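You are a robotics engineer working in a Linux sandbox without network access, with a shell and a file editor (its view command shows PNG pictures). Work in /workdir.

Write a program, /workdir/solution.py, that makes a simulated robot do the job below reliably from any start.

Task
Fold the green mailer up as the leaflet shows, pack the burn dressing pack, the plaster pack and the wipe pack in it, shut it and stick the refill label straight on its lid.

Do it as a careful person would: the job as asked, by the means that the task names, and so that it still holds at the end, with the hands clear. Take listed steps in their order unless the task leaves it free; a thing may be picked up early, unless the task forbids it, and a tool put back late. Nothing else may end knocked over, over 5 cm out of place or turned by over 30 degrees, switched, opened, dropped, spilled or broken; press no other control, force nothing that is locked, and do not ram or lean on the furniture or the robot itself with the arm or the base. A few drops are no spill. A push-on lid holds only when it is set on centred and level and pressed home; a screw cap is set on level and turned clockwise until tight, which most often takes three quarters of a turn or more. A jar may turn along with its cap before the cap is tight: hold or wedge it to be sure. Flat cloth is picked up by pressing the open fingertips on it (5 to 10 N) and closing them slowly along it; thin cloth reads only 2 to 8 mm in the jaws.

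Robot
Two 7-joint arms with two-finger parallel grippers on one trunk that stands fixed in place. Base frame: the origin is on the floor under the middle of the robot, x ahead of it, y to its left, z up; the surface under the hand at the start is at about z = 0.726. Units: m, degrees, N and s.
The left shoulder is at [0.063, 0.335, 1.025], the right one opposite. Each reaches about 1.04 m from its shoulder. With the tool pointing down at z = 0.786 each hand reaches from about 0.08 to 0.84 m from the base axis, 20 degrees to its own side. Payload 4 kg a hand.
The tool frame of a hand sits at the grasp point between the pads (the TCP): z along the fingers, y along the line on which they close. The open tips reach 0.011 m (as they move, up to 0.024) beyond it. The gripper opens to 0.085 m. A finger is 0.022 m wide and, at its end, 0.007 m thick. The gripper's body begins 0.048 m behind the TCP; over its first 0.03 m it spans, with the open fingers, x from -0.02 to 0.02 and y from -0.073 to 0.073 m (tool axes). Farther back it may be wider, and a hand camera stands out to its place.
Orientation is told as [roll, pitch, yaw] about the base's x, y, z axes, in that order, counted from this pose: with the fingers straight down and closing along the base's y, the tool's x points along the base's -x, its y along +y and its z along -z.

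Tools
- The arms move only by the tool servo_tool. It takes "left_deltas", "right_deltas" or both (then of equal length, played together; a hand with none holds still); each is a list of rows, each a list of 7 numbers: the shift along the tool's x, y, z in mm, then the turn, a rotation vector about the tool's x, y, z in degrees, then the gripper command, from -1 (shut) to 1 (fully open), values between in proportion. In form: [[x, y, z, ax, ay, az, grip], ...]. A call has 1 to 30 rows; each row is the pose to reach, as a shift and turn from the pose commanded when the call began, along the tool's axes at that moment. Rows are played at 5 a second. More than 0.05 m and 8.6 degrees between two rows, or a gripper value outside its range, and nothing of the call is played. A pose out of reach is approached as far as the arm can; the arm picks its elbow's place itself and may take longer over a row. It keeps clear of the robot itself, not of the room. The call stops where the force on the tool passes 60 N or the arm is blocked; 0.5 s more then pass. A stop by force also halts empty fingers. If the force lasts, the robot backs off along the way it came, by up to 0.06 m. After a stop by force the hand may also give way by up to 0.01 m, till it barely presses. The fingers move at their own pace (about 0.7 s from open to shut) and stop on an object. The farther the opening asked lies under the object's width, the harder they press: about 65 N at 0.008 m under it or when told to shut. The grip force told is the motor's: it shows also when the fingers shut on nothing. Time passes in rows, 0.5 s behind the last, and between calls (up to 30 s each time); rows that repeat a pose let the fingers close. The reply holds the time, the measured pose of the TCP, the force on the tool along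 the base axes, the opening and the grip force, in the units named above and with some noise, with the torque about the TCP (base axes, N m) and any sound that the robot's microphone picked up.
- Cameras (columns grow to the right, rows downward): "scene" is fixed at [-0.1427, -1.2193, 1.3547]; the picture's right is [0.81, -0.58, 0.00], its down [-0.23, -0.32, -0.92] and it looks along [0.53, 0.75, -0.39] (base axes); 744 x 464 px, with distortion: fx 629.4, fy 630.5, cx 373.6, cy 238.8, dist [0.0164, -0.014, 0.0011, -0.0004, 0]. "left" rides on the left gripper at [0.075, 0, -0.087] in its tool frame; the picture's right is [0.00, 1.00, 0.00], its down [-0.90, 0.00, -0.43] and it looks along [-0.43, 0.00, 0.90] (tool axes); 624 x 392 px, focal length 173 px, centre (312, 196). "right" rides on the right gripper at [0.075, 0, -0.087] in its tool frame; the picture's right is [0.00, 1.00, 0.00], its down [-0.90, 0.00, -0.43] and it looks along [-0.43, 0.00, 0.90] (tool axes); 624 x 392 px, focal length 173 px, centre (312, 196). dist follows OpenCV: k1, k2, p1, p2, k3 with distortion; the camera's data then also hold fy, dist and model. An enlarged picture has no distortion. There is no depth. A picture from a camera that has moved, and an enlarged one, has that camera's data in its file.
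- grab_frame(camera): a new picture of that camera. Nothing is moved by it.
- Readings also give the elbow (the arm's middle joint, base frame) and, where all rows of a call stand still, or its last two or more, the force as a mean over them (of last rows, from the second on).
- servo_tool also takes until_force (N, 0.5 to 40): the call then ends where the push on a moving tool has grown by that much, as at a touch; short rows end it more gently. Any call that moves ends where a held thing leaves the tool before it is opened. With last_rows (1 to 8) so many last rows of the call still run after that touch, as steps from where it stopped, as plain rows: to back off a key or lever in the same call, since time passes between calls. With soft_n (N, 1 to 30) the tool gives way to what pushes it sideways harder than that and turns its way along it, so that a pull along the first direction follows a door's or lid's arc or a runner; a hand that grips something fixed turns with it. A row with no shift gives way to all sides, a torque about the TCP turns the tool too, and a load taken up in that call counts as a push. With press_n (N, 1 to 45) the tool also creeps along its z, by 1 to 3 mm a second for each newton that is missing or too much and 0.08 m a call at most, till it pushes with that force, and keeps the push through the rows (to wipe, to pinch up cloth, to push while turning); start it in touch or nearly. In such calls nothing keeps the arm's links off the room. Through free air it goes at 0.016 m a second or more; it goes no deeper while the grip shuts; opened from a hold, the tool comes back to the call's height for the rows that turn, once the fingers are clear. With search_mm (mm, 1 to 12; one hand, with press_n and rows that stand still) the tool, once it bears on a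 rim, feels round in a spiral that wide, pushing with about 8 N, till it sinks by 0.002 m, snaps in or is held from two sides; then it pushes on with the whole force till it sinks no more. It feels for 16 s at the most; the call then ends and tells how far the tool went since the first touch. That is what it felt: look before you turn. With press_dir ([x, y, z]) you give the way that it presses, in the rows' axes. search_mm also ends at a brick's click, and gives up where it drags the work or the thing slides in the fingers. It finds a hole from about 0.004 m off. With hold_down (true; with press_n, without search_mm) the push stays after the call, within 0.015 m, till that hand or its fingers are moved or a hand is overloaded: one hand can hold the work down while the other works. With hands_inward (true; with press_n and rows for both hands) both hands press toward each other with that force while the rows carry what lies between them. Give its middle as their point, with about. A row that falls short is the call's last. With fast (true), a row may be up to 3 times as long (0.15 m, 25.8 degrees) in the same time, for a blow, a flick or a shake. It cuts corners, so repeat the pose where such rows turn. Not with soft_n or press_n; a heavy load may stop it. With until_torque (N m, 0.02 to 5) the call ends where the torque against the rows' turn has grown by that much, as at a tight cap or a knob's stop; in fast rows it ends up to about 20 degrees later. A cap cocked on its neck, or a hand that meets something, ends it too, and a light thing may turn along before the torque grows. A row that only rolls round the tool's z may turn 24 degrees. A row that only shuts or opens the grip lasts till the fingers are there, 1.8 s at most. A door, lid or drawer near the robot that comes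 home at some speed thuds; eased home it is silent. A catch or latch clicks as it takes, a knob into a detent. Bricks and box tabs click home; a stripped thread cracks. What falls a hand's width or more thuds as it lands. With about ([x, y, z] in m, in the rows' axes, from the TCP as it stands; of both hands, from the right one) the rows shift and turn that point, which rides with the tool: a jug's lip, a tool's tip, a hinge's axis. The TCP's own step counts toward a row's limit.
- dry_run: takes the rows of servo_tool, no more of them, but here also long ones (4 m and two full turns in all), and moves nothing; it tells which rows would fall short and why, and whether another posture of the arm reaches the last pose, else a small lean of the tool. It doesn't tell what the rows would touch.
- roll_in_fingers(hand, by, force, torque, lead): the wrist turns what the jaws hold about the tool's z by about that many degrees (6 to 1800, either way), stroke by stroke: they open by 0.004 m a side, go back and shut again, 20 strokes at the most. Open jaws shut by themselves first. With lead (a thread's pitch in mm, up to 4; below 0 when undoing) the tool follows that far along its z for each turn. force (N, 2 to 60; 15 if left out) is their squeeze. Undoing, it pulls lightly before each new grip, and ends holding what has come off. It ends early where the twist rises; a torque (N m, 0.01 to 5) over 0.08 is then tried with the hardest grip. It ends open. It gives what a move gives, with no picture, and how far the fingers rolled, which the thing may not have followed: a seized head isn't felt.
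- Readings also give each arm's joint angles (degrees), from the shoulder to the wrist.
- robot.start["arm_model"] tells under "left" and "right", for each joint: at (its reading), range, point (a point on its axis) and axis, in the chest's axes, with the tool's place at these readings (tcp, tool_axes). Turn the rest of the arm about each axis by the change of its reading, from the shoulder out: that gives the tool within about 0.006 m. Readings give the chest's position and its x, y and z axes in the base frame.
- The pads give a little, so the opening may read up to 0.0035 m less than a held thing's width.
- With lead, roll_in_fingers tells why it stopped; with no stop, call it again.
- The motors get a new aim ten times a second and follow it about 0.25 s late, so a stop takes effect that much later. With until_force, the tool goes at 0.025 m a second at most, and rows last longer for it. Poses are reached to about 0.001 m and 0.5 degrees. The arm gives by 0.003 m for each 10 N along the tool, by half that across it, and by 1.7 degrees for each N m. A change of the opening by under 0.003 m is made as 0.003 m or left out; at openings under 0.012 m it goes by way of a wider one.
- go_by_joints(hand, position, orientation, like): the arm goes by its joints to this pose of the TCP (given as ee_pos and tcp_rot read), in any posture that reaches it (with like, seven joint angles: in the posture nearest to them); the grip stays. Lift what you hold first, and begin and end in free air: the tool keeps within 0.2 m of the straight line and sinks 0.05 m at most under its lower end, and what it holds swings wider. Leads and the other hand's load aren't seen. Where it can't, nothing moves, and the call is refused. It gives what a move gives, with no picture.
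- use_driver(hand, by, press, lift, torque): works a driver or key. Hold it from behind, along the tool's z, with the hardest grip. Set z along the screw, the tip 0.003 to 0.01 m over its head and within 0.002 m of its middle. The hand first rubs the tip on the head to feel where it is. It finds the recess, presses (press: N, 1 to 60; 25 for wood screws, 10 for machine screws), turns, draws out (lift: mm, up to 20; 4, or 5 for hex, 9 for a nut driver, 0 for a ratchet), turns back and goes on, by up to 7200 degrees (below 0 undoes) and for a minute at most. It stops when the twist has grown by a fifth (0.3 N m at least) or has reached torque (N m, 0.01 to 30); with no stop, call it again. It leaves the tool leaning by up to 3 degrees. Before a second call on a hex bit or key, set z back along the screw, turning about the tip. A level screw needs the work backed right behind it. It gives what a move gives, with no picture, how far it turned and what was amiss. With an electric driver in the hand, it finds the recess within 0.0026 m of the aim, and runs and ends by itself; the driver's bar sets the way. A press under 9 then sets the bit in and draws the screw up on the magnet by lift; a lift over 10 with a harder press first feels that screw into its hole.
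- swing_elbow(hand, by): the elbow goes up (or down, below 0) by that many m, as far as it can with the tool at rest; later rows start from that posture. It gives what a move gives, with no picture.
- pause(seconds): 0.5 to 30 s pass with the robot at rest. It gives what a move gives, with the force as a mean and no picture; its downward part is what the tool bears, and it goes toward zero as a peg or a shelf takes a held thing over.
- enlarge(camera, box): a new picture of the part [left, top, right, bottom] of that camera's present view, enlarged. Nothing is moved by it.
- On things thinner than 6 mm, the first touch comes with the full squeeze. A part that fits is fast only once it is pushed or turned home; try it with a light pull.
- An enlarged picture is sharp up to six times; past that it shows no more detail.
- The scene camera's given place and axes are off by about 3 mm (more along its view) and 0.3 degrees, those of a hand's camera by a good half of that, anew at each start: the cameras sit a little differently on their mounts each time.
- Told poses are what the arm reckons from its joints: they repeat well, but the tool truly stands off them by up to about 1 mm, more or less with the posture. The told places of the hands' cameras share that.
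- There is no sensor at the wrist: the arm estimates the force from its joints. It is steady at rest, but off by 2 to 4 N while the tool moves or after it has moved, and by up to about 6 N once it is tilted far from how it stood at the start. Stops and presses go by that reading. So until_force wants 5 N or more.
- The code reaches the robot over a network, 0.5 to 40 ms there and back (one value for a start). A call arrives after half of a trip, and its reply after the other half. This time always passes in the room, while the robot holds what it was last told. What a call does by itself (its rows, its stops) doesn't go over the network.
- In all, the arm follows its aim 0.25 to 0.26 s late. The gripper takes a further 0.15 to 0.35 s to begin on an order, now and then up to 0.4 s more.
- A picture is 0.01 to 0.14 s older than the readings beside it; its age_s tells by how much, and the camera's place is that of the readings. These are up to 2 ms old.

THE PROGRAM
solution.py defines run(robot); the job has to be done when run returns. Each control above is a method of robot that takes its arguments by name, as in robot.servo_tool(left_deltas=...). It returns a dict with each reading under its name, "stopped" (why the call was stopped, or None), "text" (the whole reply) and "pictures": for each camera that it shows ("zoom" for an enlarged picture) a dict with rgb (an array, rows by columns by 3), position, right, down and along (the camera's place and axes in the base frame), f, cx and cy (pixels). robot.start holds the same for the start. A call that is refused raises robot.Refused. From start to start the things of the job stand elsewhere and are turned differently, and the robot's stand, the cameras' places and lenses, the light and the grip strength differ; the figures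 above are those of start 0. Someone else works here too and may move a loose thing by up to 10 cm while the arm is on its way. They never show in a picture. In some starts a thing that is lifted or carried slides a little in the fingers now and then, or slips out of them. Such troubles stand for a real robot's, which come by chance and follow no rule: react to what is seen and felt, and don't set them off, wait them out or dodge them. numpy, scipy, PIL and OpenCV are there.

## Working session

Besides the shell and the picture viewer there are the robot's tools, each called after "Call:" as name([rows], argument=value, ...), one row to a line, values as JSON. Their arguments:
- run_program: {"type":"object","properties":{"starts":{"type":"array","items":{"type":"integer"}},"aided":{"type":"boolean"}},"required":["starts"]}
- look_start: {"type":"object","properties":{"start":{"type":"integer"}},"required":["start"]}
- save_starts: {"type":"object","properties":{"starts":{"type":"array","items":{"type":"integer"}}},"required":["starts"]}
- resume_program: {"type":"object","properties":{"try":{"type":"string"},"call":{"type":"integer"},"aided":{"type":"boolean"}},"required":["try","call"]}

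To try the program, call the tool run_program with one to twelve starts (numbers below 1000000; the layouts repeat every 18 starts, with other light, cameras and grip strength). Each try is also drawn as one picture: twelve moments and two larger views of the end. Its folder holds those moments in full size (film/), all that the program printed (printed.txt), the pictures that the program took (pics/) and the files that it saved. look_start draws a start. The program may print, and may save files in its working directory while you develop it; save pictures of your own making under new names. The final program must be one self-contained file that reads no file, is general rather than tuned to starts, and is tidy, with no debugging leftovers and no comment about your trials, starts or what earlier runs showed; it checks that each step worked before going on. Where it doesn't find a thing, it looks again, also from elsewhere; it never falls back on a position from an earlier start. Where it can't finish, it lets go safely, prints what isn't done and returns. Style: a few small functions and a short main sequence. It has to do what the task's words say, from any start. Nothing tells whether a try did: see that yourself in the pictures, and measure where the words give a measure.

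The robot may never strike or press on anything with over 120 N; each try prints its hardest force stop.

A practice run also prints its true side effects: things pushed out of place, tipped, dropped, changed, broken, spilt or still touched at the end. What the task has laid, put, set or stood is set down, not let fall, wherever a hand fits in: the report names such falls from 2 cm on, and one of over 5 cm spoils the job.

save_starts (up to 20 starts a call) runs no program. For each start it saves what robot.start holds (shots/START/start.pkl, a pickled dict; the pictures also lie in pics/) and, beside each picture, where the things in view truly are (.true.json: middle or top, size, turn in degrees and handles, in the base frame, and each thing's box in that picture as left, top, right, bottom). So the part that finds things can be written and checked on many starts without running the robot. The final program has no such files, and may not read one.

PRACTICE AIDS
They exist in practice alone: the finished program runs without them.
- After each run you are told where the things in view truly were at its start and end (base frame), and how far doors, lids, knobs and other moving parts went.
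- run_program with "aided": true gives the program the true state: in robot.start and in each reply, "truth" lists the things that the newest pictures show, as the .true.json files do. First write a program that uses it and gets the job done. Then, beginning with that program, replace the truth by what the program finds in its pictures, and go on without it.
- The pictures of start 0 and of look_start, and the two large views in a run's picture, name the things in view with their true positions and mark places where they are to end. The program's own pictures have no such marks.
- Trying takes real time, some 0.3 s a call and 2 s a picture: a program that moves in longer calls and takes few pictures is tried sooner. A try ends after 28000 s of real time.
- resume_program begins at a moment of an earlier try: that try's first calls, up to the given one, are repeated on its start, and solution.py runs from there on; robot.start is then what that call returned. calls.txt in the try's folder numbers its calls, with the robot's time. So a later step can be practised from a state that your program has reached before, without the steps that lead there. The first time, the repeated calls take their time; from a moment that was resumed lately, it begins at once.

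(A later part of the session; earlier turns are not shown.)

```bash
cd /workdir && cat src/g_lid.py src/h_label.py src/z_main.py dev/hook.py dev/x_label.py
```

```text
# ---------------------------------------------------------------- shutting the lid

def fold_wings(rig, bench, box):
    """Both hands fold a wing each and tilt the lid till the wings are inside the side walls."""
    def on_wing(wing, lid=0):
        return pinching("left_wing", (212, 124), rot("y", 90) @ lean(-90, 12),
                        back=90, lid=lid, left_wing=wing)

    come = [Pose((30, 175, 300), lean(-90, 5, 8), 50), on_wing(0).opened(50).moved(0, 40, 70)]
    fold = ([on_wing(a) for a in range(3, 95, 7)]
            + [on_wing(np.interp(a, (25, 50), (94, 90)), a) for a in range(5, 51, 5)])
    free = fold[-1].opened(22).backed(32)
    leave = [Pose((-60, 105, 130), lean(0, 0, 40)), Pose((-35, 170, 170), lean(0, 0, 20)),
             Pose((-20, 180, 300), lean(0, 0, 15))]
    for side in HANDS:
        rig.prepare(box, side, come + fold + [free] + leave)
    rig.move(box, dict.fromkeys(HANDS, come))
    rig.pinch(box, dict.fromkeys(HANDS, on_wing(0)), 50, 35)
    rig.move(box, dict.fromkeys(HANDS, fold))
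    rig.wait(8)
    rig.release(HANDS, 22, 32)
    rig.move(box, dict.fromkeys(HANDS, leave), step=20)
    square(box, "left_wing", "right_wing")
    look(rig, box, lid=28)
    check(box["lid"] > 15, "the wings are not inside the walls")


def pin_box(rig, box):
    """The left hand presses on its side wall. Gives that hand's way back."""
    press = Pose((-25, 103, 72), lean(90, 25))
    way = [aloft(lean(0, 10, 15)), press.moved(0, 70, 110), press.moved(0, 3, 12)]
    press_down(rig, box, LEFT, way + [press], 22)
    return way[::-1]


def fold_tuck(rig, bench, box):
    """The right hand takes the tuck flap from the side and creases it."""
    def on_tuck(tuck):
        return pinching("tuck", (284, 64), rot("y", 90) @ lean(90, 90),
                        back=90, lid=box["lid"], tuck=tuck)

    if box.setdefault("tuck", 0) > 40:
        return
    fold = [on_tuck(a) for a in np.linspace(box["tuck"], 97, 12)]
    come = [aloft(fold[0].axes), fold[0].opened(46).backed(90)]
    ease = [on_tuck(a) for a in range(90, 50, -8)]
    leave = [ease[-1].backed(110), aloft(lean(45, 30, 10))]
    rig.prepare(box, RIGHT, come + fold + ease + leave)
    unpin = pin_box(rig, box)
    rig.move(box, {RIGHT: come})
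    rig.pinch(box, {RIGHT: fold[0]}, 46, 35)
    rig.move(box, {RIGHT: fold}, turn=6)
    rig.wait(10)
    rig.move(box, {RIGHT: ease}, turn=6)
    rig.release([RIGHT], 28, 45)
    rig.move(box, {RIGHT: leave, LEFT: unpin})
    look(rig, box, tuck=55)
    check(box["tuck"] > 40, "the tuck flap is not creased")


def shut_lid(rig, bench, box):
    """With one finger on the tuck flap and one on the lid, the right hand leads the flap in."""
    def by_pad(panel, u, gap, **creases):
        turn, shift = panel_frames(dict(back=90, **creases))[panel]
        middle = rot("y", -22) @ (gap / 2 if panel == "tuck" else -gap / 2, 0, 0)
        return Pose(turn @ (u, 10, -CARD / 2) + shift + middle, lean(90, 0, 22), gap)

    def astride(lid, tuck):
        down_flap = min((48 * heading(lid - 22)[0] - 2) / heading(tuck)[1], 45)
        return by_pad("tuck", 250 + down_flap, 48, lid=lid, tuck=tuck)

    stops = (box["lid"], box["tuck"] - 12), (45, 90), (50, 118), (62, 118), (69, 106)
    lead = [astride(*angles) for leg in zip(stops, stops[1:]) for angles in np.linspace(*leg, 6)[1:]]
    shut = [by_pad("lid", 206, 70, lid=lid) for lid in (70, 75, 80, 85, 90, 92)]
    press = [Pose((-45, 0, LID_HEIGHT + h), lean(90, 0, 10)) for h in (40, 10, -7, -7, -7, 20)]
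    come = [aloft(lean(45, 10, 15), 48), lead[0].moved(0, 30, 80), lead[0].moved(0, 0, 25)]
    rig.prepare(box, RIGHT, come + lead + shut + press)
    unpin = pin_box(rig, box)
    rig.move(box, {RIGHT: come})
    rig.move(box, {RIGHT: lead}, step=5)
    rig.move(box, {RIGHT: shut}, step=3)
    rig.move(box, {RIGHT: [shut[-1].moved(0, 0, 45)], LEFT: unpin})
    rig.move(box, {RIGHT: press}, step=6)
    rig.move(box, {RIGHT: [aloft(lean(0, 10, 15))]})
    look(rig, box, lid=90, tuck=90)
    check(box["lid"] > 86, "the lid is not shut")

# ---------------------------------------------------------------- the label

FEEDER_HEIGHT, LID_HEIGHT = 75.5, 70.5


def see_label(view, z, allowed):
    """The label's frame, with u toward its green heading, or None."""
    band = find_printed([view], "green", 102, 24, z, allowed)
    if band:
        x, y, _ = to_world(band, (-34, 0, 0))
        return {**band, "x": x, "y": y}


def find_label(rig, bench, box):
    z = box["z"] + FEEDER_HEIGHT
    allowed = ~near(box, 90, 130) & (abs(bench.depth(GRID) - 200) < 220)
    for y, x in ((330, 520), (250, 600), (420, 480)):
        label = see_label(overview(rig, LEFT, y, x), z, allowed)
        if label:
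            rig.follow({LEFT: [Pose(origin(label) + (-10, 0, 110), lean(0, 0, 15))]})
            label = see_label(snapshot(rig, LEFT), z, near(label, 70, 75))
            rig.follow({LEFT: [rig.aim[LEFT].moved(0, 0, 230)]})
        if label:
            return label
    raise Trouble("the label is not to be seen")


def label_lid(rig, bench, box):
    """The right hand lays the label on the lid by a corner; the left hand presses it on."""
    def by_corner(tilt, u=0, h=0, peel=0):
        pose = Pose((-26 - 11 * heading(slant)[1], 32, 0), rot("z", -slant) @ lean(-90, 0, 90))
        pose = pose.turned(rot("y", tilt), (-15, 0, 0)).turned(rot("x", peel), (0, -51, 0))
        return pose.moved(u, 0, h)

    label = find_label(rig, bench, box)
    slant = np.clip(58 - label["yaw"], 35, 75)
    spot = dict(zip("xyz", to_world(box, (0, -20, LID_HEIGHT))), yaw=box["yaw"])
    come = [by_corner(4, -50, 200).backed(60), by_corner(4, -40, 40).opened(22),
            by_corner(4, -30).opened(22)]
    lift = [by_corner(-2, 0, 1, 7), by_corner(0, 0, 15, 7), by_corner(15, -10, 70)]
    lay = [by_corner(*row) for row in ((15, 15, 70), (15, 15, 40), (22, 8, 30), (30, 3, 20),
                                       (37, 1, 10), (42, 0, 2))]
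    rig.approach(RIGHT, [pose.placed(label, RIGHT) for pose in come + [by_corner(4)] + lift]
                 + [pose.placed(spot, RIGHT) for pose in lay])
    rig.move(label, {RIGHT: come})
    rig.move(label, {RIGHT: [by_corner(2).opened(22)]}, until_force=7)
    rig.move(label, {RIGHT: [by_corner(2)] * 5})
    check(rig.gap(RIGHT) > 0.25, "the jaws missed the label")
    rig.holding[RIGHT] = 0.25
    rig.move(label, {RIGHT: lift[:1] * 3}, turn=2)
    check(rig.aim[RIGHT].tip[2] - rig.measured(RIGHT, 0).tip[2] < 5, "the label does not peel off")
    rig.move(label, {RIGHT: lift[1:]}, step=10)
    rig.move(spot, {RIGHT: lay[:1]}, step=25)
    SNAP(rig, spot)
    axes = lean(0, 20, 0)
    pin = [aloft(axes), Pose((20, 20, 110), axes), Pose((28, 15, 12), axes), Pose((28, 15, 3), axes)]
    rig.prepare(spot, LEFT, pin)
    rig.move(spot, {LEFT: pin[:2]})
    snapshot(rig, LEFT, to_world(spot, patch((-70, 70), (-90, 90)) + (0, 0, 50)))
    for pose in lay[1:]:
        rig.move(spot, {RIGHT: [pose]}, step=4, turn=3)
        SNAP(rig, spot)
    rig.move(spot, {LEFT: pin[2:]})
    rig.move(spot, {LEFT: [pin[-1].moved(0, 0, -12)]}, step=3)
    SNAP(rig, spot)
    rig.holding.clear()
    free = lay[-1].opened(12).moved(*(rot("y", 42) @ (0, 0, 6)))
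    rig.move(spot, {RIGHT: [free] * 4})
    SNAP(rig, spot)
    for d in (8, 16, 24, 45):
        rig.move(spot, {RIGHT: [free.backed(d)]}, step=3)
        SNAP(rig, spot)
    rig.move(spot, {RIGHT: [free.backed(45).moved(0, 0, 150)], LEFT: pin[1:2]})
    snapshot(rig, LEFT, to_world(spot, patch((-70, 70), (-90, 90))))


# ---------------------------------------------------------------- the job

def side_steps(side):
    hand = HANDS[side]
    return [(f"fold the {hand} ears in", fold_ears, side),
            (f"raise the {hand} wall", raise_side, side),
            (f"roll the {hand} wall in", roll_side, side)]


STEPS = [("slide the blank to the table's edge", slide_blank),
         ("fold the front wall", fold_front), ("fold the back wall", fold_back),
         *side_steps(RIGHT), *side_steps(LEFT), ("set the box straight", centre_box),
         ("pack the burn dressing pack", put_in, 0), ("pack the plaster pack", put_in, 1),
         ("pack the wipe pack", put_in, 2), ("fold the lid's wings", fold_wings),
         ("fold the tuck flap", fold_tuck), ("shut the lid", shut_lid),
         ("stick the label on", label_lid)]


def attempt(rig, bench, box, name, step, *arguments):
    """Does a step. After a mishap it lets go, looks how things stand and begins the step again."""
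    for number in range(5):
        try:
            if number:
                look(rig, box, **{crease: box[crease] for crease in PANELS if crease in box})
            return step(rig, bench, box, *arguments)
        except Trouble as trouble:
            print(f"Trying to {name}: {trouble}.")
            rig.let_go()
    raise Trouble("a step keeps failing")


def run(robot):
    rig, to_do = Rig(robot), list(STEPS)
    try:
        bench, box = survey(rig)
        while to_do:
            attempt(rig, bench, box, *to_do[0])
            to_do.pop(0)
    except Trouble as trouble:
        print(f"Stopped, as {trouble}. Not done:", ", ".join(name for name, *_ in to_do))



# ======== DEV HOOK
import inspect, pickle, time, traceback, builtins
_log = open("log.txt", "w")
def log(*a): _log.write(" ".join(str(x) for x in a) + "\n"); _log.flush()
def _short(n):
    n = n.replace("green mailer ", "")
    return {"front wall": "F", "back wall": "B", "lid": "lid", "tuck flap": "tuck"}.get(n, "".join(w[0] for w in n.split()))
def _i(a): return str(np.round(a).astype(int).tolist()).replace(" ", "")
class Spy:
    def __init__(s, robot):
        s.r, s.start, s.Refused, s.n, s.T, s.scene, s.pics = robot, robot.start, robot.Refused, 0, {}, None, []
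        s.take(robot.start)
    def take(s, r):
        s.live = {t["name"]: t for t in r.get("truth", [])}; s.T.update(s.live)
        if "scene" in r.get("pictures", {}): s.scene = r["pictures"]["scene"]
    def frame(s, name="green mailer"):
        t = s.T[name]; return dict(x=t["centre"][0] * 1000, y=t["centre"][1] * 1000, z=t["foot_top_z"][0] * 1000, yaw=wrap(t["yaw"] + 90))
    def __getattr__(s, name):
        def f(**kw):
            st = [x for x in inspect.stack(0)[1:] if x.function not in ("call", "play", "follow", "move", "wait", "<dictcomp>", "<listcomp>")]
            who = "/".join(f"{x.function}" for x in st[1::-1]) + f":{st[0].lineno}"
            s.n += 1
            try: r = getattr(s.r, name)(**kw)
            except s.Refused as e: log(s.n, who, "REFUSED", e); raise
            s.take(r)
            if name in ("grab_frame", "enlarge"):
                if kw["camera"] != "scene":
                    p = dict(list(r["pictures"].values())[0]); p["rgb"] = cv2.imencode(".png", p["rgb"])[1]
                    pickle.dump(dict(n=s.n, who=[x.function for x in st[:5]], name=name, cam=kw["camera"], pic=p, T=dict(s.T), live=list(s.live)), open("pics.pkl", "ab"))
                return r
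            o = f"{s.n} {who} t{r['time']:.0f}"
            if "z0" not in s.__dict__ and "green mailer" in s.T: s.z0 = s.frame()["z"]
            B = dict(s.frame(), z=s.z0) if "green mailer" in s.T else dict(x=0, y=0, z=0, yaw=0)
            for h in ("left", "right"):
                if h + "_deltas" in kw or kw.get("hand") == h:
                    R = rot("xyz", r[h + "_tcp_rot"]) @ DOWN; g = r[h + "_finger_gap"] * 1000
                    o += f" {h[0].upper()}{_i(to_frame(B, vec(*r[h + '_ee_pos']) * 1000 + R[:, 2] * overreach(g)))}F{_i(r[h + '_force'])}g{g:.1f}/{r[h + '_grasp_force']:.0f}"
                    if name == "go_by_joints" or "out of reach" in r["text"]: o += " q" + _i(r[h + "_joint angles"])
            if "green mailer" in s.live: o += f" box{_i([B['x'], B['y'], B['yaw'], s.T['green mailer']['tilt']])}"
            now = {n: round(t["now"]) for n, t in s.T.items() if "now" in t}; old = s.__dict__.get("now", {}); s.now = now
            o += " " + " ".join(f"{_short(n)}={v}" for n, v in sorted(now.items()) if v != old.get(n, 0))
            for n, t in s.live.items():
                if n.endswith(("pack", "label", "feeder", "tray")):
                    k = _i([*vec(*t["centre"]) * 1000, t["yaw"], t["tilt"]])
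                    if s.__dict__.setdefault("seen", {}).setdefault(n, k) != k: o += f" {n.split()[-2 + (not n.endswith('pack'))]}{k}"; s.seen[n] = k
            extra = [l for l in r["text"].split("\n") if not l.startswith(("stops so far", "time", "left_", "right_", "chest", "left joints", "right joints"))]
            log(o, *([">>", " ".join(extra)[:200]] if extra and name == "servo_tool" or r["stopped"] else []))
            return r
        return f
    def refresh(s):
        for c in ("left", "right", "scene"): s.n += 1; s.take(s.r.grab_frame(camera=c))
    def snap(s, P, k=3.0):
        if s.scene is None: s.refresh()
        c = s.scene; d = vec(*P) / 1000 - c["position"]; z = d @ c["along"]; u, v = c["cx"] + c["f"] * (d @ c["right"]) / z, c["cy"] + c["f"] * (d @ c["down"]) / z
        Hh, W = c["rgb"].shape[:2]; w, h = W / k / 2, Hh / k / 2; u = min(max(u, w), W - w); v = min(max(v, h), Hh - h)
        s.n += 1; s.take(s.r.enlarge(camera="scene", box=[int(round(x)) for x in (u - w, v - h, u + w, v + h)]))
_look = look
TN = dict(front="front wall", back="back wall", lid="lid", tuck="tuck flap", **{f"{h}_{a}": f"{h} {b}" for h in ("left", "right") for a, b in (("front_ear", "front ear"), ("back_ear", "back ear"), ("outer", "outer wall"), ("top", "wall top"), ("inner", "inner wall"), ("wing", "lid wing"))})
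def truebox(): return dict(spy.frame(), z=spy.frame()["z"] - .5, **{k: spy.T.get("green mailer " + n, {}).get("now", 0) for k, n in TN.items()})
def look(rig, box, **creases):
    t0 = time.process_time(); _look(rig, box, **creases)
    if not spy.T: return log("  LOOK", _i([box["x"], box["y"], box["yaw"]]), " ".join(f"{k}={box[k]:.0f}" for k in creases))
    t = truebox()
    log("  LOOK err", np.round([wrap(box[k] - t[k]) for k in ("x", "y", "z", "yaw")], 1).tolist(), " ".join(f"{k}={box[k]:.0f}/{t[k]:.0f}" for k in creases), f"{time.process_time() - t0:.0f}s")
def _wrap(name, step):
    def f(rig, bench, box, *a):
        log("==", name, "after call", spy.n); pickle.dump((name, spy.n, bench.__dict__, dict(box), rig.table_z), open("state.pkl", "ab")); return step(rig, bench, box, *a)
    return f
STEPS = [(n, _wrap(n, f), *a) for n, f, *a in STEPS]
def print(*a): log("!!", *a); builtins.print(*[str(x)[:110] for x in a])
_run = globals().get("run")
def run(robot):
    global spy
    spy = Spy(robot)
    try: (globals().get("test") or _run)(spy)
    except Exception: log(traceback.format_exc()); builtins.print("EXC", traceback.format_exc().splitlines()[-1])
def SNAP(rig, f, k=5): spy.snap(origin(f) + (0, 0, 15), k)

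import base64, zlib
_S = pickle.loads(zlib.decompress(base64.b64decode(b'eJzsvXlcjVv7P14UIjKToSRTJXNUKpcp0aBRkzTX3rtde967EEVFZCxSlCkkc5kTIYSQ4RgSIXNkSGTst5/nXtde39/n+fh2n< truncated 158082 characters >Y2+NAJGFeOebUYT4B+lKiHwnq0JB/iHMn7DcKZ0dfvuDA9y+Y67fsQObsBTX5OdqMRelVYufz/EzzuLl7l1fjfUJb7FgzK2c2z//0MdqZ/L2yQJGfDAo72gpUWvHlcPc4gYq8zG7P2S7Q0EUym8PzBbLo+lU+TybQjPejLB4OF/T5pe5dFm8Oqq77/LreFRKeqsnwTYKN6xk1FYet6Z+zQ02relpeOr1UTTXyDB/MFHhfmlVzE18/G6im+Izs1DQzXn9oknlm08A3Kso81GBp8yIVHcrvf2XfEZ7/ir6pP+wSw/NjxeeHP79PFPNSlNTyz4K0XX8qWd2CLu7PjL1fz+b9Tg9YRLxMkSlZ3zOuC/br2Dcivxf6QU/oC72hP3gAH+AF/IAn8AXewB94BJ/gFfyCZ/AtXe+k6520Squ0/p6rdB/4a+8DRR3C6HbCjqf9ZstY/1QZDa+8f6rT0lDWVzWU2po8KvZdF8L6rYZQTWH60vhtwawPK5/PJJ638jwasW9rILvPCWB6BLC+Cbz/mjiH2Z/1f/WjWcV1Kj1r5sf6wvK5vaL+3vRx2cOQ7lu92PMBXl8h8uRJmZZXb7YbOJ7lF3vQ+JouZheT+bymof3XZ1wwGMf6E7lR4v5p9jvjXVn/Wn6dxHMEnC8j7xj1qOhThP61mGuC82qxrxC/biKvuVPl511t6+N5hrQiHogP4oX4IZ6IL+KN+EMP6AO9oB/0hL7QG/qDB/ABXsAPeAJf4A38gUfwCV7BL3gG3+Ad/MMP8Af8Av/AT/AX/Ab/wY/wJ/wK/8LP8Df8LsY/jCJayKZ9nhLG+iWH0dKtt5UzlOHsfYaT7LzlmF0yOeufLKfHA66PmeEXwfoo8z4yYj/lSDqnVZfsceLzyzG3DvMK0KcS/UlQl4Z8RJxDYf8R7+DnXp6sZP2XldTmVv+SGU14fxbsl8S+/ypyGrGs5dP6ajYPgO/PxDkBaro/pnzcyToCmx8gUNSlS4duLRLYXAGBes75tDsgVyCbf+LuzkoRqMa2dpb9ZgqUZ5I0Ps5XIL/wk62DSaCVCpdRJa0F/f4yPTH8+sFHaiocGXah5Wk1+bYrt2+3k58fjt99qbTHJDVNfD1/p42PmgrO7qj2ZaiaVu4ekhPZhfcv7Tt3fNPJX1XUvsHTpk0fq2h6h+RO2ot8zsW8nL0nJqf9/D5xa+AOq2+6faJW9nfPvPe8Pw/62IQap7yvnackE5OTy8wzlXTIsPnOtlu5Dtif49wW+bzQC/pBT+gLvaE/eAAf4AX8gCfwBd7AH3gEn+AV/IJn8A3epeuddL2TVmmV1t9rle4Df+194O2rJs6V24XR13YzJ75Ll1H+d9/qZt1ltD6zy/7l+0Np185VscNt+Hwms+x0g+WjQ8itZ6Up3a/wPJoxh74Mj3kQRGHd2jS1jgyior8mNgkqCxR/TgzvvybWywSwvnoBbP6WPz2PdbrXvB+f2ztw74knHVz8KM1msdvJY75UkNudapb4UFqPzWW2VXh9RfHpxE6jx3ixvgITyN7m3zVz/vCk97HOH1ac4/OaatYcuMK4twc5FE5ZNizKnYquVSt5tp33YxPnDvPrJJ4b4DwZecaoP0VfIvHf5/OcMN8SzynEvrJjWR6UA+un7kAZvnWtatVzYN8vrYgH4oN4IX6IJ+KLeIvf76TXA/pAL+gHPaEv9Ib+4AF8gBfx3x+v5wl8gTfwBx7Bp55Xxi94Bt/gHfzDD/AH/PLjx+v8Az/BX/Ab/Ac/wp/wK/wLP8Pf8Dv83yN7eufRKWEU/2HWxTPNwun1/SinmUnhJLR5/yTQSE7K4U+rTlwgp/iDdnZZBhH056oN4SaxEWRf+4bXri8RNGvhyI6hkyLJbM7HD4PfRZL3I5uGgxRRFHlr/j2v51H6eeboI4L5BehbiX4lqFNDfiLOpbAfwXyGuOOtuoxpq6LXDyY2eR2gosjF8cPXbdTtD91LfZ3uqfT5mfmTzr264q2moIU38zatU1PxpGoDJ93U7dP8Muu6GQt0xSSzvN94gWZ+M8oxWy3QsbvXGzcqFKj+puYmAz4IZD/a58KeawK1nDO3U06WwOrMeX7pQbsuJSGeAjnU2Zt+zVpgfckEcr6RZZes2x+K/aDV5NCyi+HbAjXrk8brD0V91XRhhGnQwVA1+72vpn6Fx9Z7WPH5h5ZD53+5W1vN8kZU+n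rEn90n1v2suTt4GK9PnNt45eqmbVSsn5mKMvcJuf0qqVi/ax537MdxTov8XegDvaAf9IS+0Bv6gwfwAV7AD3gCX+AN/IFH8AlewS94Bt/S9U663kmrtErr77lK94G/9j5QzMvl85nEeRoyCimLTh18P5TVcfI8GjGfNoQ+FeY7ChVDWN+fYBrnV/TieAPef03Mqwpi9z+BLE8qkPVT4HN7xbkf/rSrdGWph9Kfxd2fJn4OWjdtiR/b9/P6CvFc2Ifycu0HxOz0ZnnDXnR4+fany6rweU2o7xT7Do2n51UbT3pyzYPlJ3uwuVPubG4Jv07iOQHOj8XXw+vw0YcI/WkxtwTzLMU8YCfWL8iR9Wvn9Rh4jqHw+17hWzVwLK2IB+KDeCF+iCfii3gj/tAD+kAv8d931esJfaE39AcP4AO8gB/wBL7AG/gDj+ATvIJf8Cy+Hs47+Icf4A/4Bf6Bn+Av+A3+gx/hT/gV/oWf4W/4Hf5vdbj/pEfHw9j8nHCSrY+btv/vcPZ+5aQ5UCc2aKeczdOJoLlWITMLN0ew53aRFGJQ1P9rciSrm46iRqv6XM1bGsV+j0dTm7//1ZjMi9bPN/8RBuLzDNDHEv1LkH+IfEWcU2F/Ehxpm1TaXcWe+/H+LOJ8HhXdunH0WaUufL58XKPoF7bb1Pr92WsbR9XW9gLrYyZQ+n2lgXmqwObMCbRgW6q8oLWGOoVnbWtQR0OVxhxapnopULfvF61DzgvUyHHDiDe7BPrTJsStcaJAX22cDa5r+P7ydKLdrQED+flhsxMlj7tXE3S/h6+5dn6hpmzXMovzl9U04PbXmmbZvH+p3+EIk+KFaprlVSxz1qjpQ6fet6f6qinFeMgbv1FqWvM11KhKH97P9Gf3iWlrCqqvjlNRi+/Huhfq4vfU7XCbB74qWtvUvMmRsbzfKeKM/TfOZZGvCz2gD/SCftAT+kJv6A8ewAd4AT/gCXyBN/AHHsEneAW/4Bl8S9c76XonrdIqrb/nKt0H/tr7wM9r7cpLNWH0Kn1YnOIrPz/0yLbe7FRbRvU7lU88vCKUqvYPWTq3VSjF5s+cnrGV91972+i0f9/sYHqw/ujD1GHBJNzrpUq4EETro587fZrA5/aKdTSBrN9eIJvLFUBV16TuNGkVwPrI877cyKsV84v8yGWL1aeyx75U/XaNnJl1fan7iAF/xwzg85pezzoReTLZi5qONAqYf3YCmQ3I6pNThc/xRR+g9p8qtrY96sHOS/l1Es8FcF6MPGLUl6LvEPrRYk4J5lciLxnPJcS6HM6rWGfjxOZr8/oMkQtpRTwQH8QL8UM8EV/EG/GHHtAHekE/6Al9oTf0Bw/gQ9+/j/EDnsAXeAN/4BF8glfwC57BN3gH//AD/AG/wD/wE/wFv8F/8CP8Cb/Cv/Az/A2/w/+L3G/0OPwyjB7MDnU8F8rnDe5IXtou3VNOPkZrQxRX5ORYWGVVpEMEPcof92VDfgR5NF5YvZJtJF02TRuXlBNJh3K2bnXpF0V95ZvvDtwbRcsP21R2soym441G9V64LZra1x7tqanP551jzh3mG6CvJfqZoI4N+Ys4t8J+BX1kZnvf71I5R0WT3brleperyMPIot0xK56fedy6+6m/stR0tZbp8G7v1RSb875BTk+BJtYadsNZxfd35R3d6q1+JdB141H/2llqWJw1dLJqmyfj2mtYnr6GKqdRlSlPeX5p8Z7H9pUyBBogb3l6z3KBLj1bbFdlosB0E6hp5xFTkwbz+kPkq4rP+9SUXuBRd/cdNcsH4X1qxHoBNbX/eqjbxzlqVk/+8/tEsU8ZOzfMVbE+1ryPjTjniMcV+22cwyI/F/GHHtAHekE/6Al9oTf0Bw/gA7yAH/AEvsAb+AOP4BO8gl/wDL6l6510vZNWaZXW33OV7gN/7X2gOEcxjJYW2Hxt1jmM1UvKqMf7gX9nDuD91xo9z6pw0iGUzWMMoeHV+3aYFhjC9td8bq84vzGY3RcFsfypINZnIZDpFcjmNgew/TyvrxDPe/3pXbDHvCd1/Vk+sB8lH9WOW23F5zWJdSY+jCMfynozpd3JXt6s36wX6zs3gc0j8aRpc4ptO3XxZPMq+XUSzwFwPoy8YdSTos8Q+s9iLgnmVYr7dheW5+XC7r+c2X2Wsz5vWeyD6MzmbfLrqPj6pRXxQHwQL8QP8UR8EW/EH3pAH+gF/aAn9IXe0B88gA/wAn7AE/gCb+Lr99HzCD7BK/jV88z4Bu/gH36AP+AX+Ad+gr/gN/gPfoQ/4Vf4F36Gv+F3+B95deI81XByHdp8aVoNOZurKqdzHf0bLP8iZ/NV+bxB8fdgJJWaPXduVxLJ5q1GUfmg8ds2F0axuavR1Fk4YFxYEM3mrypo74shxe7+fB4B5t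5h3gH6XKK/CerakM+IcyzsXxR5hYtenlHp+7PQtj4VHEao2dxW3kdGnN/K92c/5IsRKLLX0XaaQwKb56r7/DtlhakDNCzOGkpxVx2U+WjErycNdWj+wNWijYbmty22Kq2ioUG7T1m6PhHo6/u8vc4FfH859uUXeY+VAvXMW72m6TQ+18LM+cDX2yN5/1LkryLPdILwzXjZCzWdbn6mxOa6bl+76vOL1GNqSjhfYdrxjJ/fJ56pV+d6ghGvT2y56f1C8+cqUu7u5b71Jo8j9tc4d0U+LuKN+EMP6AO9oB/0hL7QG/qDB/ABXsAPeAJf4A38gUfwCV7BL3gG39L1TrreSau0SuvvuUr3gb/2PrBCSYbP5fO8/5qLZZ2304tldLBS9ka/CBllv/EuSisLpREFYYu9Yvnc3rLUXommq0OoyuNGAwa1DaGrDh87PtoVTHNVedVb2QSz5+ZBrL4miPXhC2Tzunh9xZzbLkGr1waQ0M+q9TeLAFaP4k8HV271POTG5zVNu/7O53Usr7sX5xj7Uk/T1Mt263xY3wHej62hVZU1F528yMx+TL0GKydQ5Sb7mx28w6+T2PfjPBh5wqgfRV8h9JvFHBLMpxT14Hk2eA4h9oF1YfMiXfTn1XhugXrWY489FdlVcY4trYgH4oN4IX6IJ+KLeCP+0AP6QC/oBz2hL/SG/uABfIAX8AOewBd4A3/gEXyCV/ALnsE3eAf/8AP8Ab/AP/AT/AW/wX/wI/wJv8K/8DP8Db/D/zbhF2MqDg+nt0sXdIg9pLtvHvHS1KEPzxOdUGnFutz2ERQz4FJl3xTdfvDtwBnWTSNpxW33quOWRZJqdMnxtBpRun2Uun6PeD5vcH75WOWdidH0yTbt5Zc30XQgs2Jw2z4Ksj+fU8VPraDlEw6F7tql0M9Dxxw8zD9A30v0O0GdG/Ibca6F/cxK7xUl65vxeQ+Tnr4euWcFz89MnpL24kM9gRRTzFt0cRQoZ26mk3yxQAdGDDPP1O3jJjf2HmVYU0N7c4+6ho7UUPYM23fn5moo71r/v/5cqWF8aeibjddjwwkapodGn18qcqihBgrNnorPBPYcj9cfirwKtCPvuHH92QKrAxAo+FWv5Q3G8fmHU/rWH3Klk8D6iAl00s4vOKSCwPj/+X2iOL+Iz8EQ59uq9XHDfhrnrMi/RXwRb8QfekAf6AX9oCf0hd7QHzyAD/ACfsAT+AJv4A88gk/wCn7BM/iWrnfS9U5apVVaf89Vug/8tfeBog7htLf607rVF4TRiIap8aqGfG6vOP9RRmfytg6zygql7/OtpsiGhNKB94Uvm50PYXMjQ8jconeG2b/BTAfel1vcp/P6CvEcV3ddNNwzuLd9IMvzDaCubfc6t1XxeU2125ya22m9P+sT5E8FCZ/G3CvwY31k/VjdiR+bM+JLW8cbJOdO8WH9h7Bf92Z9ivh1Evt8nP8iL1j8et6fDf1lMXcE8yjF98vrL8S8XTfW38eNzQHhfIr1Sa5szpkrve5kNnp+M1daMmqFX3BVXq/x374iHogP4oX4IZ6IL+KN+EMP6AO9oB/0hL7izx2v1x88gA/wAn7Er/fW8wXewB94BJ/gFfyCZ/AN3sE//AB/wC/wD/wEf8Fv8B/8CH/Cr/Av/Ax/w+/i+wqnBqHNLN20vJ/o1tuL/KsEyVl/Zzm1rzGk6K1zBPmuiWtx/TTPExXjEUkHq1nVbNIriuZ0yev55a8oqnD3S2vj9tHsOVk0BdwoaD21loISmxg8ch/J59GJ9QAKykw7q51Ugc9Hx1w8zENAH0z0P0HdG/Idcc6F/Q36s4jXDzU11uQ7zy5RUz3VyCXTW/M+odifXWs9qzDjpkC1+lzcX9hMQ8KKHTNqeGhoS4u7Z4fr9oGzO9kEGJ3XUMO4f5cP3a2hz89iNXWSNJToWDMseqKG4vrfLQibwM8PN7QN9+vVTqPfX9aeuK5J7BuBErukt9pwnfcvLTvd3ORimkA3kx/teLZMoNQlSSn7pgp0I/OehWWIQB3GtFzg6cTrEX92n4h+OobxlUttFqhJdXSC2bpJPE7YP+NcFfm2iCfii3gj/tAD+kAv6Ac9oS/0hv7gAXyAF/ADnsAXeAN/4BF8glfwC57BN3iXrnfi7z/peiet0iqtv8sq3Qf+2vtAzO1NN71So1dOGC1u5TRj0YgwmnliQY7rFRkZm2mqJfrJaPRa+9oOL0KphbLvl0VTQsnc7tZc9+qhlNPl3vvMlSF0ImhO593tQuizQpPlnMnrK8T+fEFsjlcQaaqvTelRrtvv1trrcXgxn9e0cuP1nJwDAaRZPszGaWwAWRgXtK35mNXbx/izvCN/uuDbfvz7TN6PzamfdWZpiS9FjLnaqkE73qd72rc5j87v4ddJ7Otx3o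s8YNSHom8Q+slizgjmTya0m5x7d587i7M7O48dp3/uIPZ3HcfmQLqx+0g3SpywettWP97PDefXeI4hvj5pRTwQH33/OxY/xBPxRbwRf+gBfaAX9IOe0Bd6Q3/wAD7Ai/j6vPU8gS/wBv7AI/gErz++XccveAbf4B38ww/wB/wC/8BP8Bf8Bv/Bj/An/Ar/ws/wN/wO/xfXDF+evTWcPmR0/b60pZzu131W60iinM5a/DF4eA3ezzH224hVwz5GUMPVoxpmRUdSq9RuoZGPIymzj+8omS/PE90723V9C8do+vCyfviF/GgauGT6wDumClqj6t0t2ltBL+1THjVbo6CigKGjbl9T0PAW2S4HGihp75AdhumOfJ4B5uRhPgL6YqIfyo/45qr0+Y8498J+h+pefzA0S02LLwwI+lKq1udnGq/2nLMiWiCz0N4W2h0CGR2flxz4TCB3u94TvDtpqGxE02qBoRpq9vhEH2GLhtoOGzNvaYmG/f7VUJceG49bndWw53Main9q0Ml8Bc8vfTJzef95vrz+8NW1jb6BXTSs/ltDD79fvXiuXGD9wQTa+rFozq2zAusfLdCdVamNN2wS2HwhgcLbqv5oO+Xn94k2hztvvFnE6xMRF+yXcY6K/FrUXSKeiC/ijfhDD+gDvaAf9IS+0Bv6gwfwAV7AD3gCX+AN/IFH8AlewS94Bt/S9U663kmrtErr77lK94G/9j5QjEM4rdvRPUX1Noydl4ZRzELtpLiaYRT6+rUmb7WMhrrOy1rYXsbiG0rjnoVvzrcNZftvXl8hns8Gk+3BqsNKZwczXYPZnGc+r6nwRaXD668EsnNgXncv9oflc3zF+SH+dG7W+bMVwv1Zvak/BU1oOXvdn36s/5AfVflosvL+ZV+yevuyoKgFv05iH4/zXeT9oh4UfYLQPxZzRTBv8kHdB2p3o/EsDh5sn+3B8nHdWd8edzbfg9djPI7OTkhZwp+vIm95RHrnJVZNeB2/yJm0Ih6ID+KF+CGeiC/ijfhDD+gDvaAf9IS+0Bv6gwfwAV7AD3gCX+AN/IFH8AlewS94Bt/gHfzDD/AH/AL/wE/wF/wG/8GP8Cf8Cv/Cz/A3/A7/L3ZsPbDTzXBKNmh9ztSRz51PamXRueuACPpUo2ue9e4I1k85kjLMZcVjN/B+ovKES9OSFkVRQrdHR0yrRNPBTTemvpoaTQvXdDj8tZTniTbdc65CqEpBe++dmHh8p4LlUSjoQmSYz8UOSjrVSps2LUhJptbTYwZt5PPTMTcP8xLQJxP9UVAXh3xInINh/9PtrNOcHgYCXWpc89ixIbr1av1HgTECPXZaF17/kKDfn9k8WrFptRU/9xN/72qo64o7pkNKNTTij7T9ncy01LvVy20LqmppnP3SNrH/8vND47R/0vru09CGlX17fUnWrQbp5BvzH/vLG/cPGo7V0PCgiolufTUU7Tgyc4Sphvb1WDvyoaGGEuYaR1u8E6jGgAkDze4K9CBm0bH80wJZL/2jmun/YJ/4seuXs+2aCPo4YH+Mc1Pk06LOEvFDPBFfxBvxhx7QB3pBP+gJfaE39AcP4AO8gB/wBL7AG/gDj+ATvIJf8Ay+peuddL2TVmmV1t9zle4Df+19YGHAucBn68KpXctZ7fd3Cqfd0emvyrPCaI36XNfcobwvN+bYXzrqUuj4huelWkw/am5UX7dq645RbQ4h52YHBy3tHUKzX5XWEfL5vKbefjdicl4HUb0Mmj5wThC5NTW0PNAiSBePimMH7gtk9x2BZNNi+eHtjwLoU/bdf/6J5f3YRo+r3/JNtj+bd+xPd3dGXhzwxY/1J/CjctX2IqUtv05i347zXOT5ov4TfYHQLxZzRDBf8vD0uScVck8yDIi62+fNeH1esXjOyp+nin1bef828OgSMHngnPnu+r5FpiaXLO9159dR5DGLPpBWxAPxQbwQP8QT8UW8EX/oAX2gF/SDntAXekN/8AA+wAv4AU/gC7yBP/AIPsEr+AXP4Bu8g3/4Af6AX+Af+An+gt/gP/gR/oRf4V/4Gf6G3+H/ldYNNyyvK6f7C+PNt8bLKca0dbbZJzllWSkcKkdFkN2Kv3oOLuFz5+NWr1904lwkdZrf5KXBsCiq/ImExOwoutvPOlXeg/cT/ffCP3Mm1lXQ27uDTEaNVtDDzXEVrecpqHX8i9v2eTxPtPW8bim51kraHXHNymyykk4M79cvJVNJ3cakJPd8q9TPU8ccPcxPQN9M9EtBnRzyI3Euhv2QQ9j+nTGuPD8T8yMSDra+/KqWhoL/nP1y7ijd/m9lQH3LeRqaVhx/8v5xDRmlFK7dVFlLp8eatlEM1orckpbl7WupiVtucCNDLctX0VCD1WPtl1zRsL5fGopcsqflzE0alteioY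1b8pqUqTRMX91+8XSWuYGdhuW/aKjJC4dnB5vzfqY/u09Uny57VxbC3zf2wzgnRf4s6ioRL8QP8UR8EW/EH3pAH+gF/aAn9NXrzfQHD+ADvIAf8AS+wBv4A4/gE7yCX/AMvqXrnXS9k1Zpldbfc5XuA3/tfeCXl4FhPa+G05zmPf99FxDO4sbySWPC2L6a11eI564yiloz/q9KR0JZXm4oNeyxLDr2IZ970ci/TmCD2iGsr08wFWfWSWncL5j1fQ1i9ylBjIMgiorQ1um2JpDNjQxkz6EDWF+hALoVWvT0o1EARVx40sN4tz8Z3zfNeOjiT0URdwu0H7ke2Kfj/BZ5vaj3FH8e79uNuSGYJ/l3cEf5y/wJ1PWx706F/QQWH08+3+nHf56sH894NreD12MsKKlm3CTHg6j7+1P/zvIgq1uBew+78jwc9DEae+tojqsB8pelFfFAfBAvxA/xRHzF7+Pxhx7ix7le0A96Ql/oDf3Bg/j9PnpewA94Al/gDfyBR/AJXsEveAbf4F38edwP8Af8Av/AT/AX/Ab/wY/wJ/wK//74MTo/w9/wO/y/xKOf0fPhcvoyfPerptlyctx1dvI+ywj6EDNY+femCAqz3vKkTZNISqrYyPr5wkiaPbVPrXoVo0iRt94qQcvnzovzdqKp/r5brZ5cj2ZzYxWUa3Tyvn0g7y/ZLCf10rYbCjZHSEmRx+W1ZzkrSVb7xcU1i3meqJhnryKrOxnhsbYsXzGGz9XDPAX00UT/FNTNIV8S52TYH2HeoFiHIFCVZaYlea34/mz6+pig9ckalpeiob9Tmwq7Gmqp4qb1Rx2ctRT82HnX6sla+hC0IMDER0tbhniYW9tqqesRI4s3HbW06cK3uWSkpaJlZ8d3KdOQLOz6wazbfH/5aNuyhRk7NXSy1L9Rm9Uampc2VD4gTkOtc/cv+hqhoToD05ThHhqaOCTDMH7oz+8T8T6x/8W5KPJlUUeJ+CBeiB/iifgi3og/9IA+0Av6QU/oC72hP3gAH+AF/IAn8AXewB94BJ/gFfyCZz3f0vVOut5Jq7RK62+5SveBv/Y+UGjz/kmgkZxKl+VYmmwIp8SgTdYBFry+YsTkj5XXjQmjO2MX1N50R0YbQm8udVDIKKDwSHx6JT6v6eh+h3WrOoWSusukSwMPhZDR7ftZOS687n7TkbyP02KDWb+GYJp6K7Wa7d4g+mP79Jrnx/B+bGL9SiDNvWG04WnbQDKoU+/Jrjxd/GpVX1geHEB7mym871fn85sQf+zLcV6LPF7Ud6LvD/rBYk4I5keKeUfe9HHZw5DuW71oweTZJ5ZZeLH7iQks74g/TxX7mPM6/WSPKfHtynQc9t3glpPJn0sMej7sW4jTeLow+5Ljvxb8eatHau8erQz4dfW/fUU8EB/EC/FDPBFfxBvxhx7QB3pBP+ip15fpDf3BA/gAL+AHPIEv8Ab+wCP4BK/gFzyDb/AO/uEH+AN+gX/gJ/gLfoP/4Ef4E36Ff+Fn+Bt+h/+vqo7f7hQrJ7uoliXhpXJaeTDNvHVIBBUHrqDhRRFkMLCgvHB0JKmMkuLO5UZStU2rdL+zo6jn3OElN7ZFkap4qduTVtH08Xpx9qikaNoYatPvexWFqC8p6ONOkwbtpyro2rzUh9FZCmqY4lzh1hsF9TII/C6z4P0oy78f19xLVZL9xZhp+feUNGRAdHxBCxVdMcyd8uw/8kQxbx1z9jBfAX010U8FdXTIn8S5GfZL2E/1OTN6wOjuGuo4LbRwapSGypwrZ2Zv11Cpe4F9zacaGnGwe7Pw9lrynmr8R2GglpJVG2QuG7Wsn5eW6rV6vi9uupblb2jpUB+TL3VGadk8IC1Zd+pWzbCZls2L5Xmmbj0rTel+RUOXiyc7zD2koZrC9KXx23g9osjBz+8Tsd/FOSjyY1E3iXggPogX4od4Ir6IN+IPPaAP9IJ+0BP6Qm/oDx7AB3gBP+AJfIE38AcewSd4Bb/gGXxL1zvpeiet0iqtv+cq3Qf+2vtAcb/M6yvE89RwOnUpL9bhSxjLtw2jiHfmKc9M+Lympassz9vayVi/nlBq3GxJh83Roey8N5Tamjwq9l0XwvJ/Q6jvrWNXbhYEs3mQweTpOaDGnIrBrF9QEA1P6bjiVv8gehv5QRCKeL9Vse9sIJ3IyD90OyeAzZ/k10nsw3E+i7xd1HOizw/6v2IuCOZFHh8SMch9rg+l9dhcZlvFh/bc9C5ZOZfXX4jPm71YXYoX6183gc254vUY4K/fiLWrXu70JMuN+/58P9mT7vS68c3Bgff9Rt5yswvzC59V4c9f/9tXxAPxQbwQP8QT8UW8EX/oAX2gF/SDntAXekN/8AA+wAv4AU/gC7yBP/AIPsEr+AXP4Bu8g3/4Af6AX+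Af+An+gt/gP/gR/oRf4V/4Gf6G3+F/lzH5znRQzn5f8rkSYtwiqfvkUs24+Ei6NT+KtB8iaVqrWe+/hEfRvkon6j26E0UtG912tHCJpr/Wxm07dzJap9fjtoGtFDTlVvHI6uMV1GZ97dpXExVsHiufOz/48a6+zYYpqXH3UwaaGCXLr1BS1J671os+8H6iqTeH3TeOVtG1sXlda21XUfsGT5s2faxiddg8rxHzFtBnE/1VUFeHfEqco2H/hP0V9l/Yn62rcHPypnINTd9V7fXZflqaaPrA3FCrpdG1z+9w2aulDi8sLg6+pKU1fQzrPNmvpfQRcXvabtDS2w7njn6K11J3WXsKi9DSjT8sO2pctTRspptgMlCr318utr1p4F5XS6klZPbks+7nP5riYvJIQ7nlxspvF39+n4j9Lc49kQ+LOkm8f8QD8UG8ED/EE/FFvBF/6AF9oBf0g57QF3pDf/AAPsAL+AFP4Au8gT/wCD7BK/gFz+Bbut5J1ztplVZp/T1X6T7w194HbnA/kjBmvpyabFwlr2ospxvU08Vtezg1bhqeMXggn9d088Kzf+oHhtEK70sbq3+QkeON/OmHFsoo3NN9rE1r3c/P7LJ/+X4+x3eGv6PF40chos4xIbTP7qShiTHvx5Zh8nZ8ulMwuTV4PrDPqyB2XxJEc0e9rNPdMoiaHoi/cfx8IMtXCiSN59Q/Zzfh10nsu3Eeizxd1G+irw/6vWIOCOZDumyx+lT22JflI/lSQW53qlnio68XFe8zvFk+En+eKvY392JzkL3IIMI8vmonL2rolVUQ/4D3JUJeMs6ne7+z6zS/8wTKfpN271V93u9N9IG0Ih6ID+KF+CGe+r5PLN6IP/SAPtAL+kFP6Au9oT94AB/gBfyAJ/AF3sAfeASf4BX8gmfwDd7BP/wAf8AvP8Kj8w/8BH/Bb/Af/Ah/wq/wL/wMf8Pv8D/qrY4OXuIZFxZBlk53ugfeiCDVjCLfXPtIumyaNi4pJ5JuRiy9VtQ1ihbIGjxduCmK/oj2urWlUTStvvHNxmx+NK1N+XLz+5doWjp73s21/RTkMWV9fIlKQWa1j7Ry26Gghfmfyl4+VtDMQzJFRhslJQ36VGmFt5IO57Xvv2E1nzv/sPkok8ZGKhJCG1nHjVJRn0X9imrNUdGh/P5X9h3h/UT7FR5b72GlpllexTJnjZoWXEufH7xbrZ/njjxI9FtBnR3yK3Guhv0U9lvYj83Y6ryrpI6WEhZPdrlhryW7OhFn78/TkrPtqZWfjmupXJNu0bryRMpQa+3lb7WsvxmrL8zVUmz+zOkZW7V0pOoOl89LtCzPQ0v9n53aGxagJbPsdIPlo7UUPqnQxruvlvVL0+p/7s/uE3HOifxX1EXi/eL9Ix6ID+KF+CGeiC/ire/nyvSAPtAL+kFP6Au9oT94AB/gBfyAJ/AF3sAfeASf4BX8gmfwLV3vpOudtEqrtP6eq3Qf+GvvA8U8WjntSF7aLt2Tz2sSf34426eH0yO7RtnV08JYn1Zedy/O8ZDRieQb9m4VZWzOY6juvqDMeXDPUNYHKIRMv8ur9gwLYf2DQuiEd/8GazcHU58LlyZtGhJM0x7km3wsDqLE/dPsd8bz+U0urhnJCwp4PLHPxvkr8nJRr4k+PuLr5/OcMA/y78T78l2pfjTmcd2iG366/f4//oPumfhRms1it5PHfKn985GO9Rx82XNoH1av4sP62vH+bcgzflquNb3aypsK7uwtXXOLP4cYmbYgIVDppZ9bAl47VX7e1bY+r+sXfSCtiAfig3ghfogn4ot4I/7QA/pAL+gHPaEv9Ib+4AF8gBfw8+NlxvA+UeAN/IFH8AlewS94Bt/gHfzDD/AH/AL/wE/wF/wG/8GP8Cf8Cv+Kr5/PF4Tf4f8XVZ9F5feNYHkUvF5QfI4WSZEWUWvmfoxkv0ejaPx32cVTN6NYPKMpIvBAzJHcaPY8TUH3mxZ7bnFRUHrR7ssJCQpK7vdu8aaTCprUou/J+xWVtPJZ1tmR1kpKm1zLsEirpBrpr0sTdivJ1rlhi9DnSppXoWbrwA4q9pyNz0HPPNRgafMiFWVv2zx3ZUM1jXO9GWTpqCa/wxEmxQt5P1HnG1l2yZX5fHfM9cM8B+RTIt8S52zYX2H/hf3ZpQlVVyT4atnzOS153PySYFukZXXvE+lr+4IFNS0mUv6W/mWnG0ykg/2a3TMt11JiaKmlUYmWCqfGH191RkvL35nFHdynJfUCS5uZG/j+8rNK9fWhmv8c7D9/dp+IfFfUQeL94f3i/SMeiA/ihfghnogv4o34Qw/oA72gH/SEvtAb+oMH8AFewA94Al/gDfyBR/AJXsEveAbf0vVOut5Jq7T+7LriU0Xxr0lCUsCi6hHBIYJvcF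RQkqyGrK5t9R+fMY2jpDlJzkma6UkdZVXETyx22DzM6e0s8RMyA/GDm9ta/uF4zi5X/GBV8YP39j9oWl40h31lNfGDHbuZ1jwdcPTwjw8uMgiM1gar2I+M2ee/7966uMHsUyFhk4KDkpYkdVxU+8drC/APlPsG+6uSFlX5v39NWmSoCguVCb5CtCJpUY0fXxIWFaX71xbVFD8RrRH+4//Y58T3+eN76vz4a4gqOkoQ/13DHx+YGBYVin+Q/RN1xH+CvwIj8QP/8b01xI+I32zw4xNJS2Wj7D1lNro/I3R/htt7/r+vjP+/+Np0XzNI92eo7s9A3ef+8xXo/1f/lba6P8N0f0bqPlU5Igyy5VYsu/nZxUaM+aIqgkYXKPEzX5bFjsuJHMkElfUUkiz/D+XIrvU=')))
def survey(rig):
    spy.n = _S[1]; bench = Bench.__new__(Bench); bench.__dict__.update(_S[2]); rig.table_z = _S[4]; rig.width[LEFT] = bench.left_end
    return bench, dict(_S[3])
STEPS = STEPS[[x[0] for x in STEPS].index(_S[0]):]
STEPS = STEPS[1:]
_S[3].update(lid=91, tuck=88); _S = (_S[0], 344, *_S[2:])
def attempt(rig, bench, box, name, step, *a): return step(rig, bench, box, *a)
```

```bash
cd /workdir && ls; ls dev; cat dev/pk.py; cat dev/lg.sh dev/last.sh; ls -d */ | head; ls runs 2>/dev/null | tail -5
```

```text
dev
mk.sh
pics
runs
shots
solution.py
src
start0
all.png
chk.py
col.py
ed.py
exp.py
fake.py
hook.py
ik.py
last.sh
lay.png
lay.py
leaf.png
lg.sh
lib0.py
lib1.py
lk.py
m.png
marg.py
mk.sh
model.py
opt1.py
opt2.py
ortho.png
pk.py
res.py
state.pkl
steps.py
t1.py
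t2.py
t3.py
t4.py
tr.py
v1.py
v2.py
vis.py
x1.py
x2.py
x3.py
x_label.py
import pickle,cv2,glob,numpy as np
def pics(d):
    f=open(d+'/pics.pkl','rb'); out=[]
    try:
        while 1:
            p=pickle.load(f); p['pic']['rgb']=cv2.imdecode(p['pic']['rgb'],1); out.append(p)
    except EOFError: pass
    return out
def sheet(ims,cols=2,w=500,h=314,g=0.8):
    ims=[cv2.resize(np.ascontiguousarray(i),(w,h),interpolation=cv2.INTER_AREA) for i in ims]; ims+=[0*ims[0]]*(-len(ims)%cols)
    a=np.vstack([np.hstack(ims[i:i+cols]) for i in range(0,len(ims),cols)]); cv2.imwrite('/workdir/dev/m.png',(255*(a[...,::-1]/255.)**g).astype('u1'))
def film(d): return [cv2.imread(x)[...,::-1] for x in sorted(glob.glob(d+'/film/*'))]
def run(n): return sorted(glob.glob(f'/workdir/runs/{n:03d}_*'))[0]
#!/bin/bash
# lg.sh RUN[_startN] 'from' 'to' : part of a log without routine lines
r=${1%%_*}; s=${1#*_}; [ "$s" = "$1" ] && s='*' || s=start$s
d=$(ls -d /workdir/runs/$(printf %03d $r)_$s | head -1)
sed -n "/${2:-==}/,/${3:-ZZZ}/p" $d/log.txt | grep -v 'hold_front\|leave_front\|approach.*\] $\|overview' | sed 's/^\([0-9]*\) [a-z_]*\//\1 /; s/g0.0\/[0-9]*//g' | cut -c1-${W:-170}
#!/bin/bash
# prints the latest run's output and makes a montage of its zoom pictures
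d=$(ls -d /workdir/runs/*/ | sort -V | tail -1); echo $d; [ "$1" != "q" ] && cut -c1-260 $d/log.txt
python3 - $d <<'P'
import sys,glob
from PIL import Image
import numpy as np
f=sorted(glob.glob(sys.argv[1]+'pics/*zoom.png'))[-12:]
if f:
    c=2 if len(f)<=4 else 3; W,H=(620,387) if c==2 else (500,312)
    im=Image.new('RGB',(W*min(c,len(f)),H*((len(f)+c-1)//c)))
    for i,x in enumerate(f): im.paste(Image.open(x).resize((W,H)),((i%c)*W,(i//c)*H))
    a=np.asarray(im)/255.; Image.fromarray((a**0.7*255).astype('uint8')).save('/workdir/dev/m.png')
P
tail -1 $d/calls.txt
dev/
pics/
runs/
shots/
src/
start0/
053_start3
054_start3
055_start3
056_start3
057_start3
```

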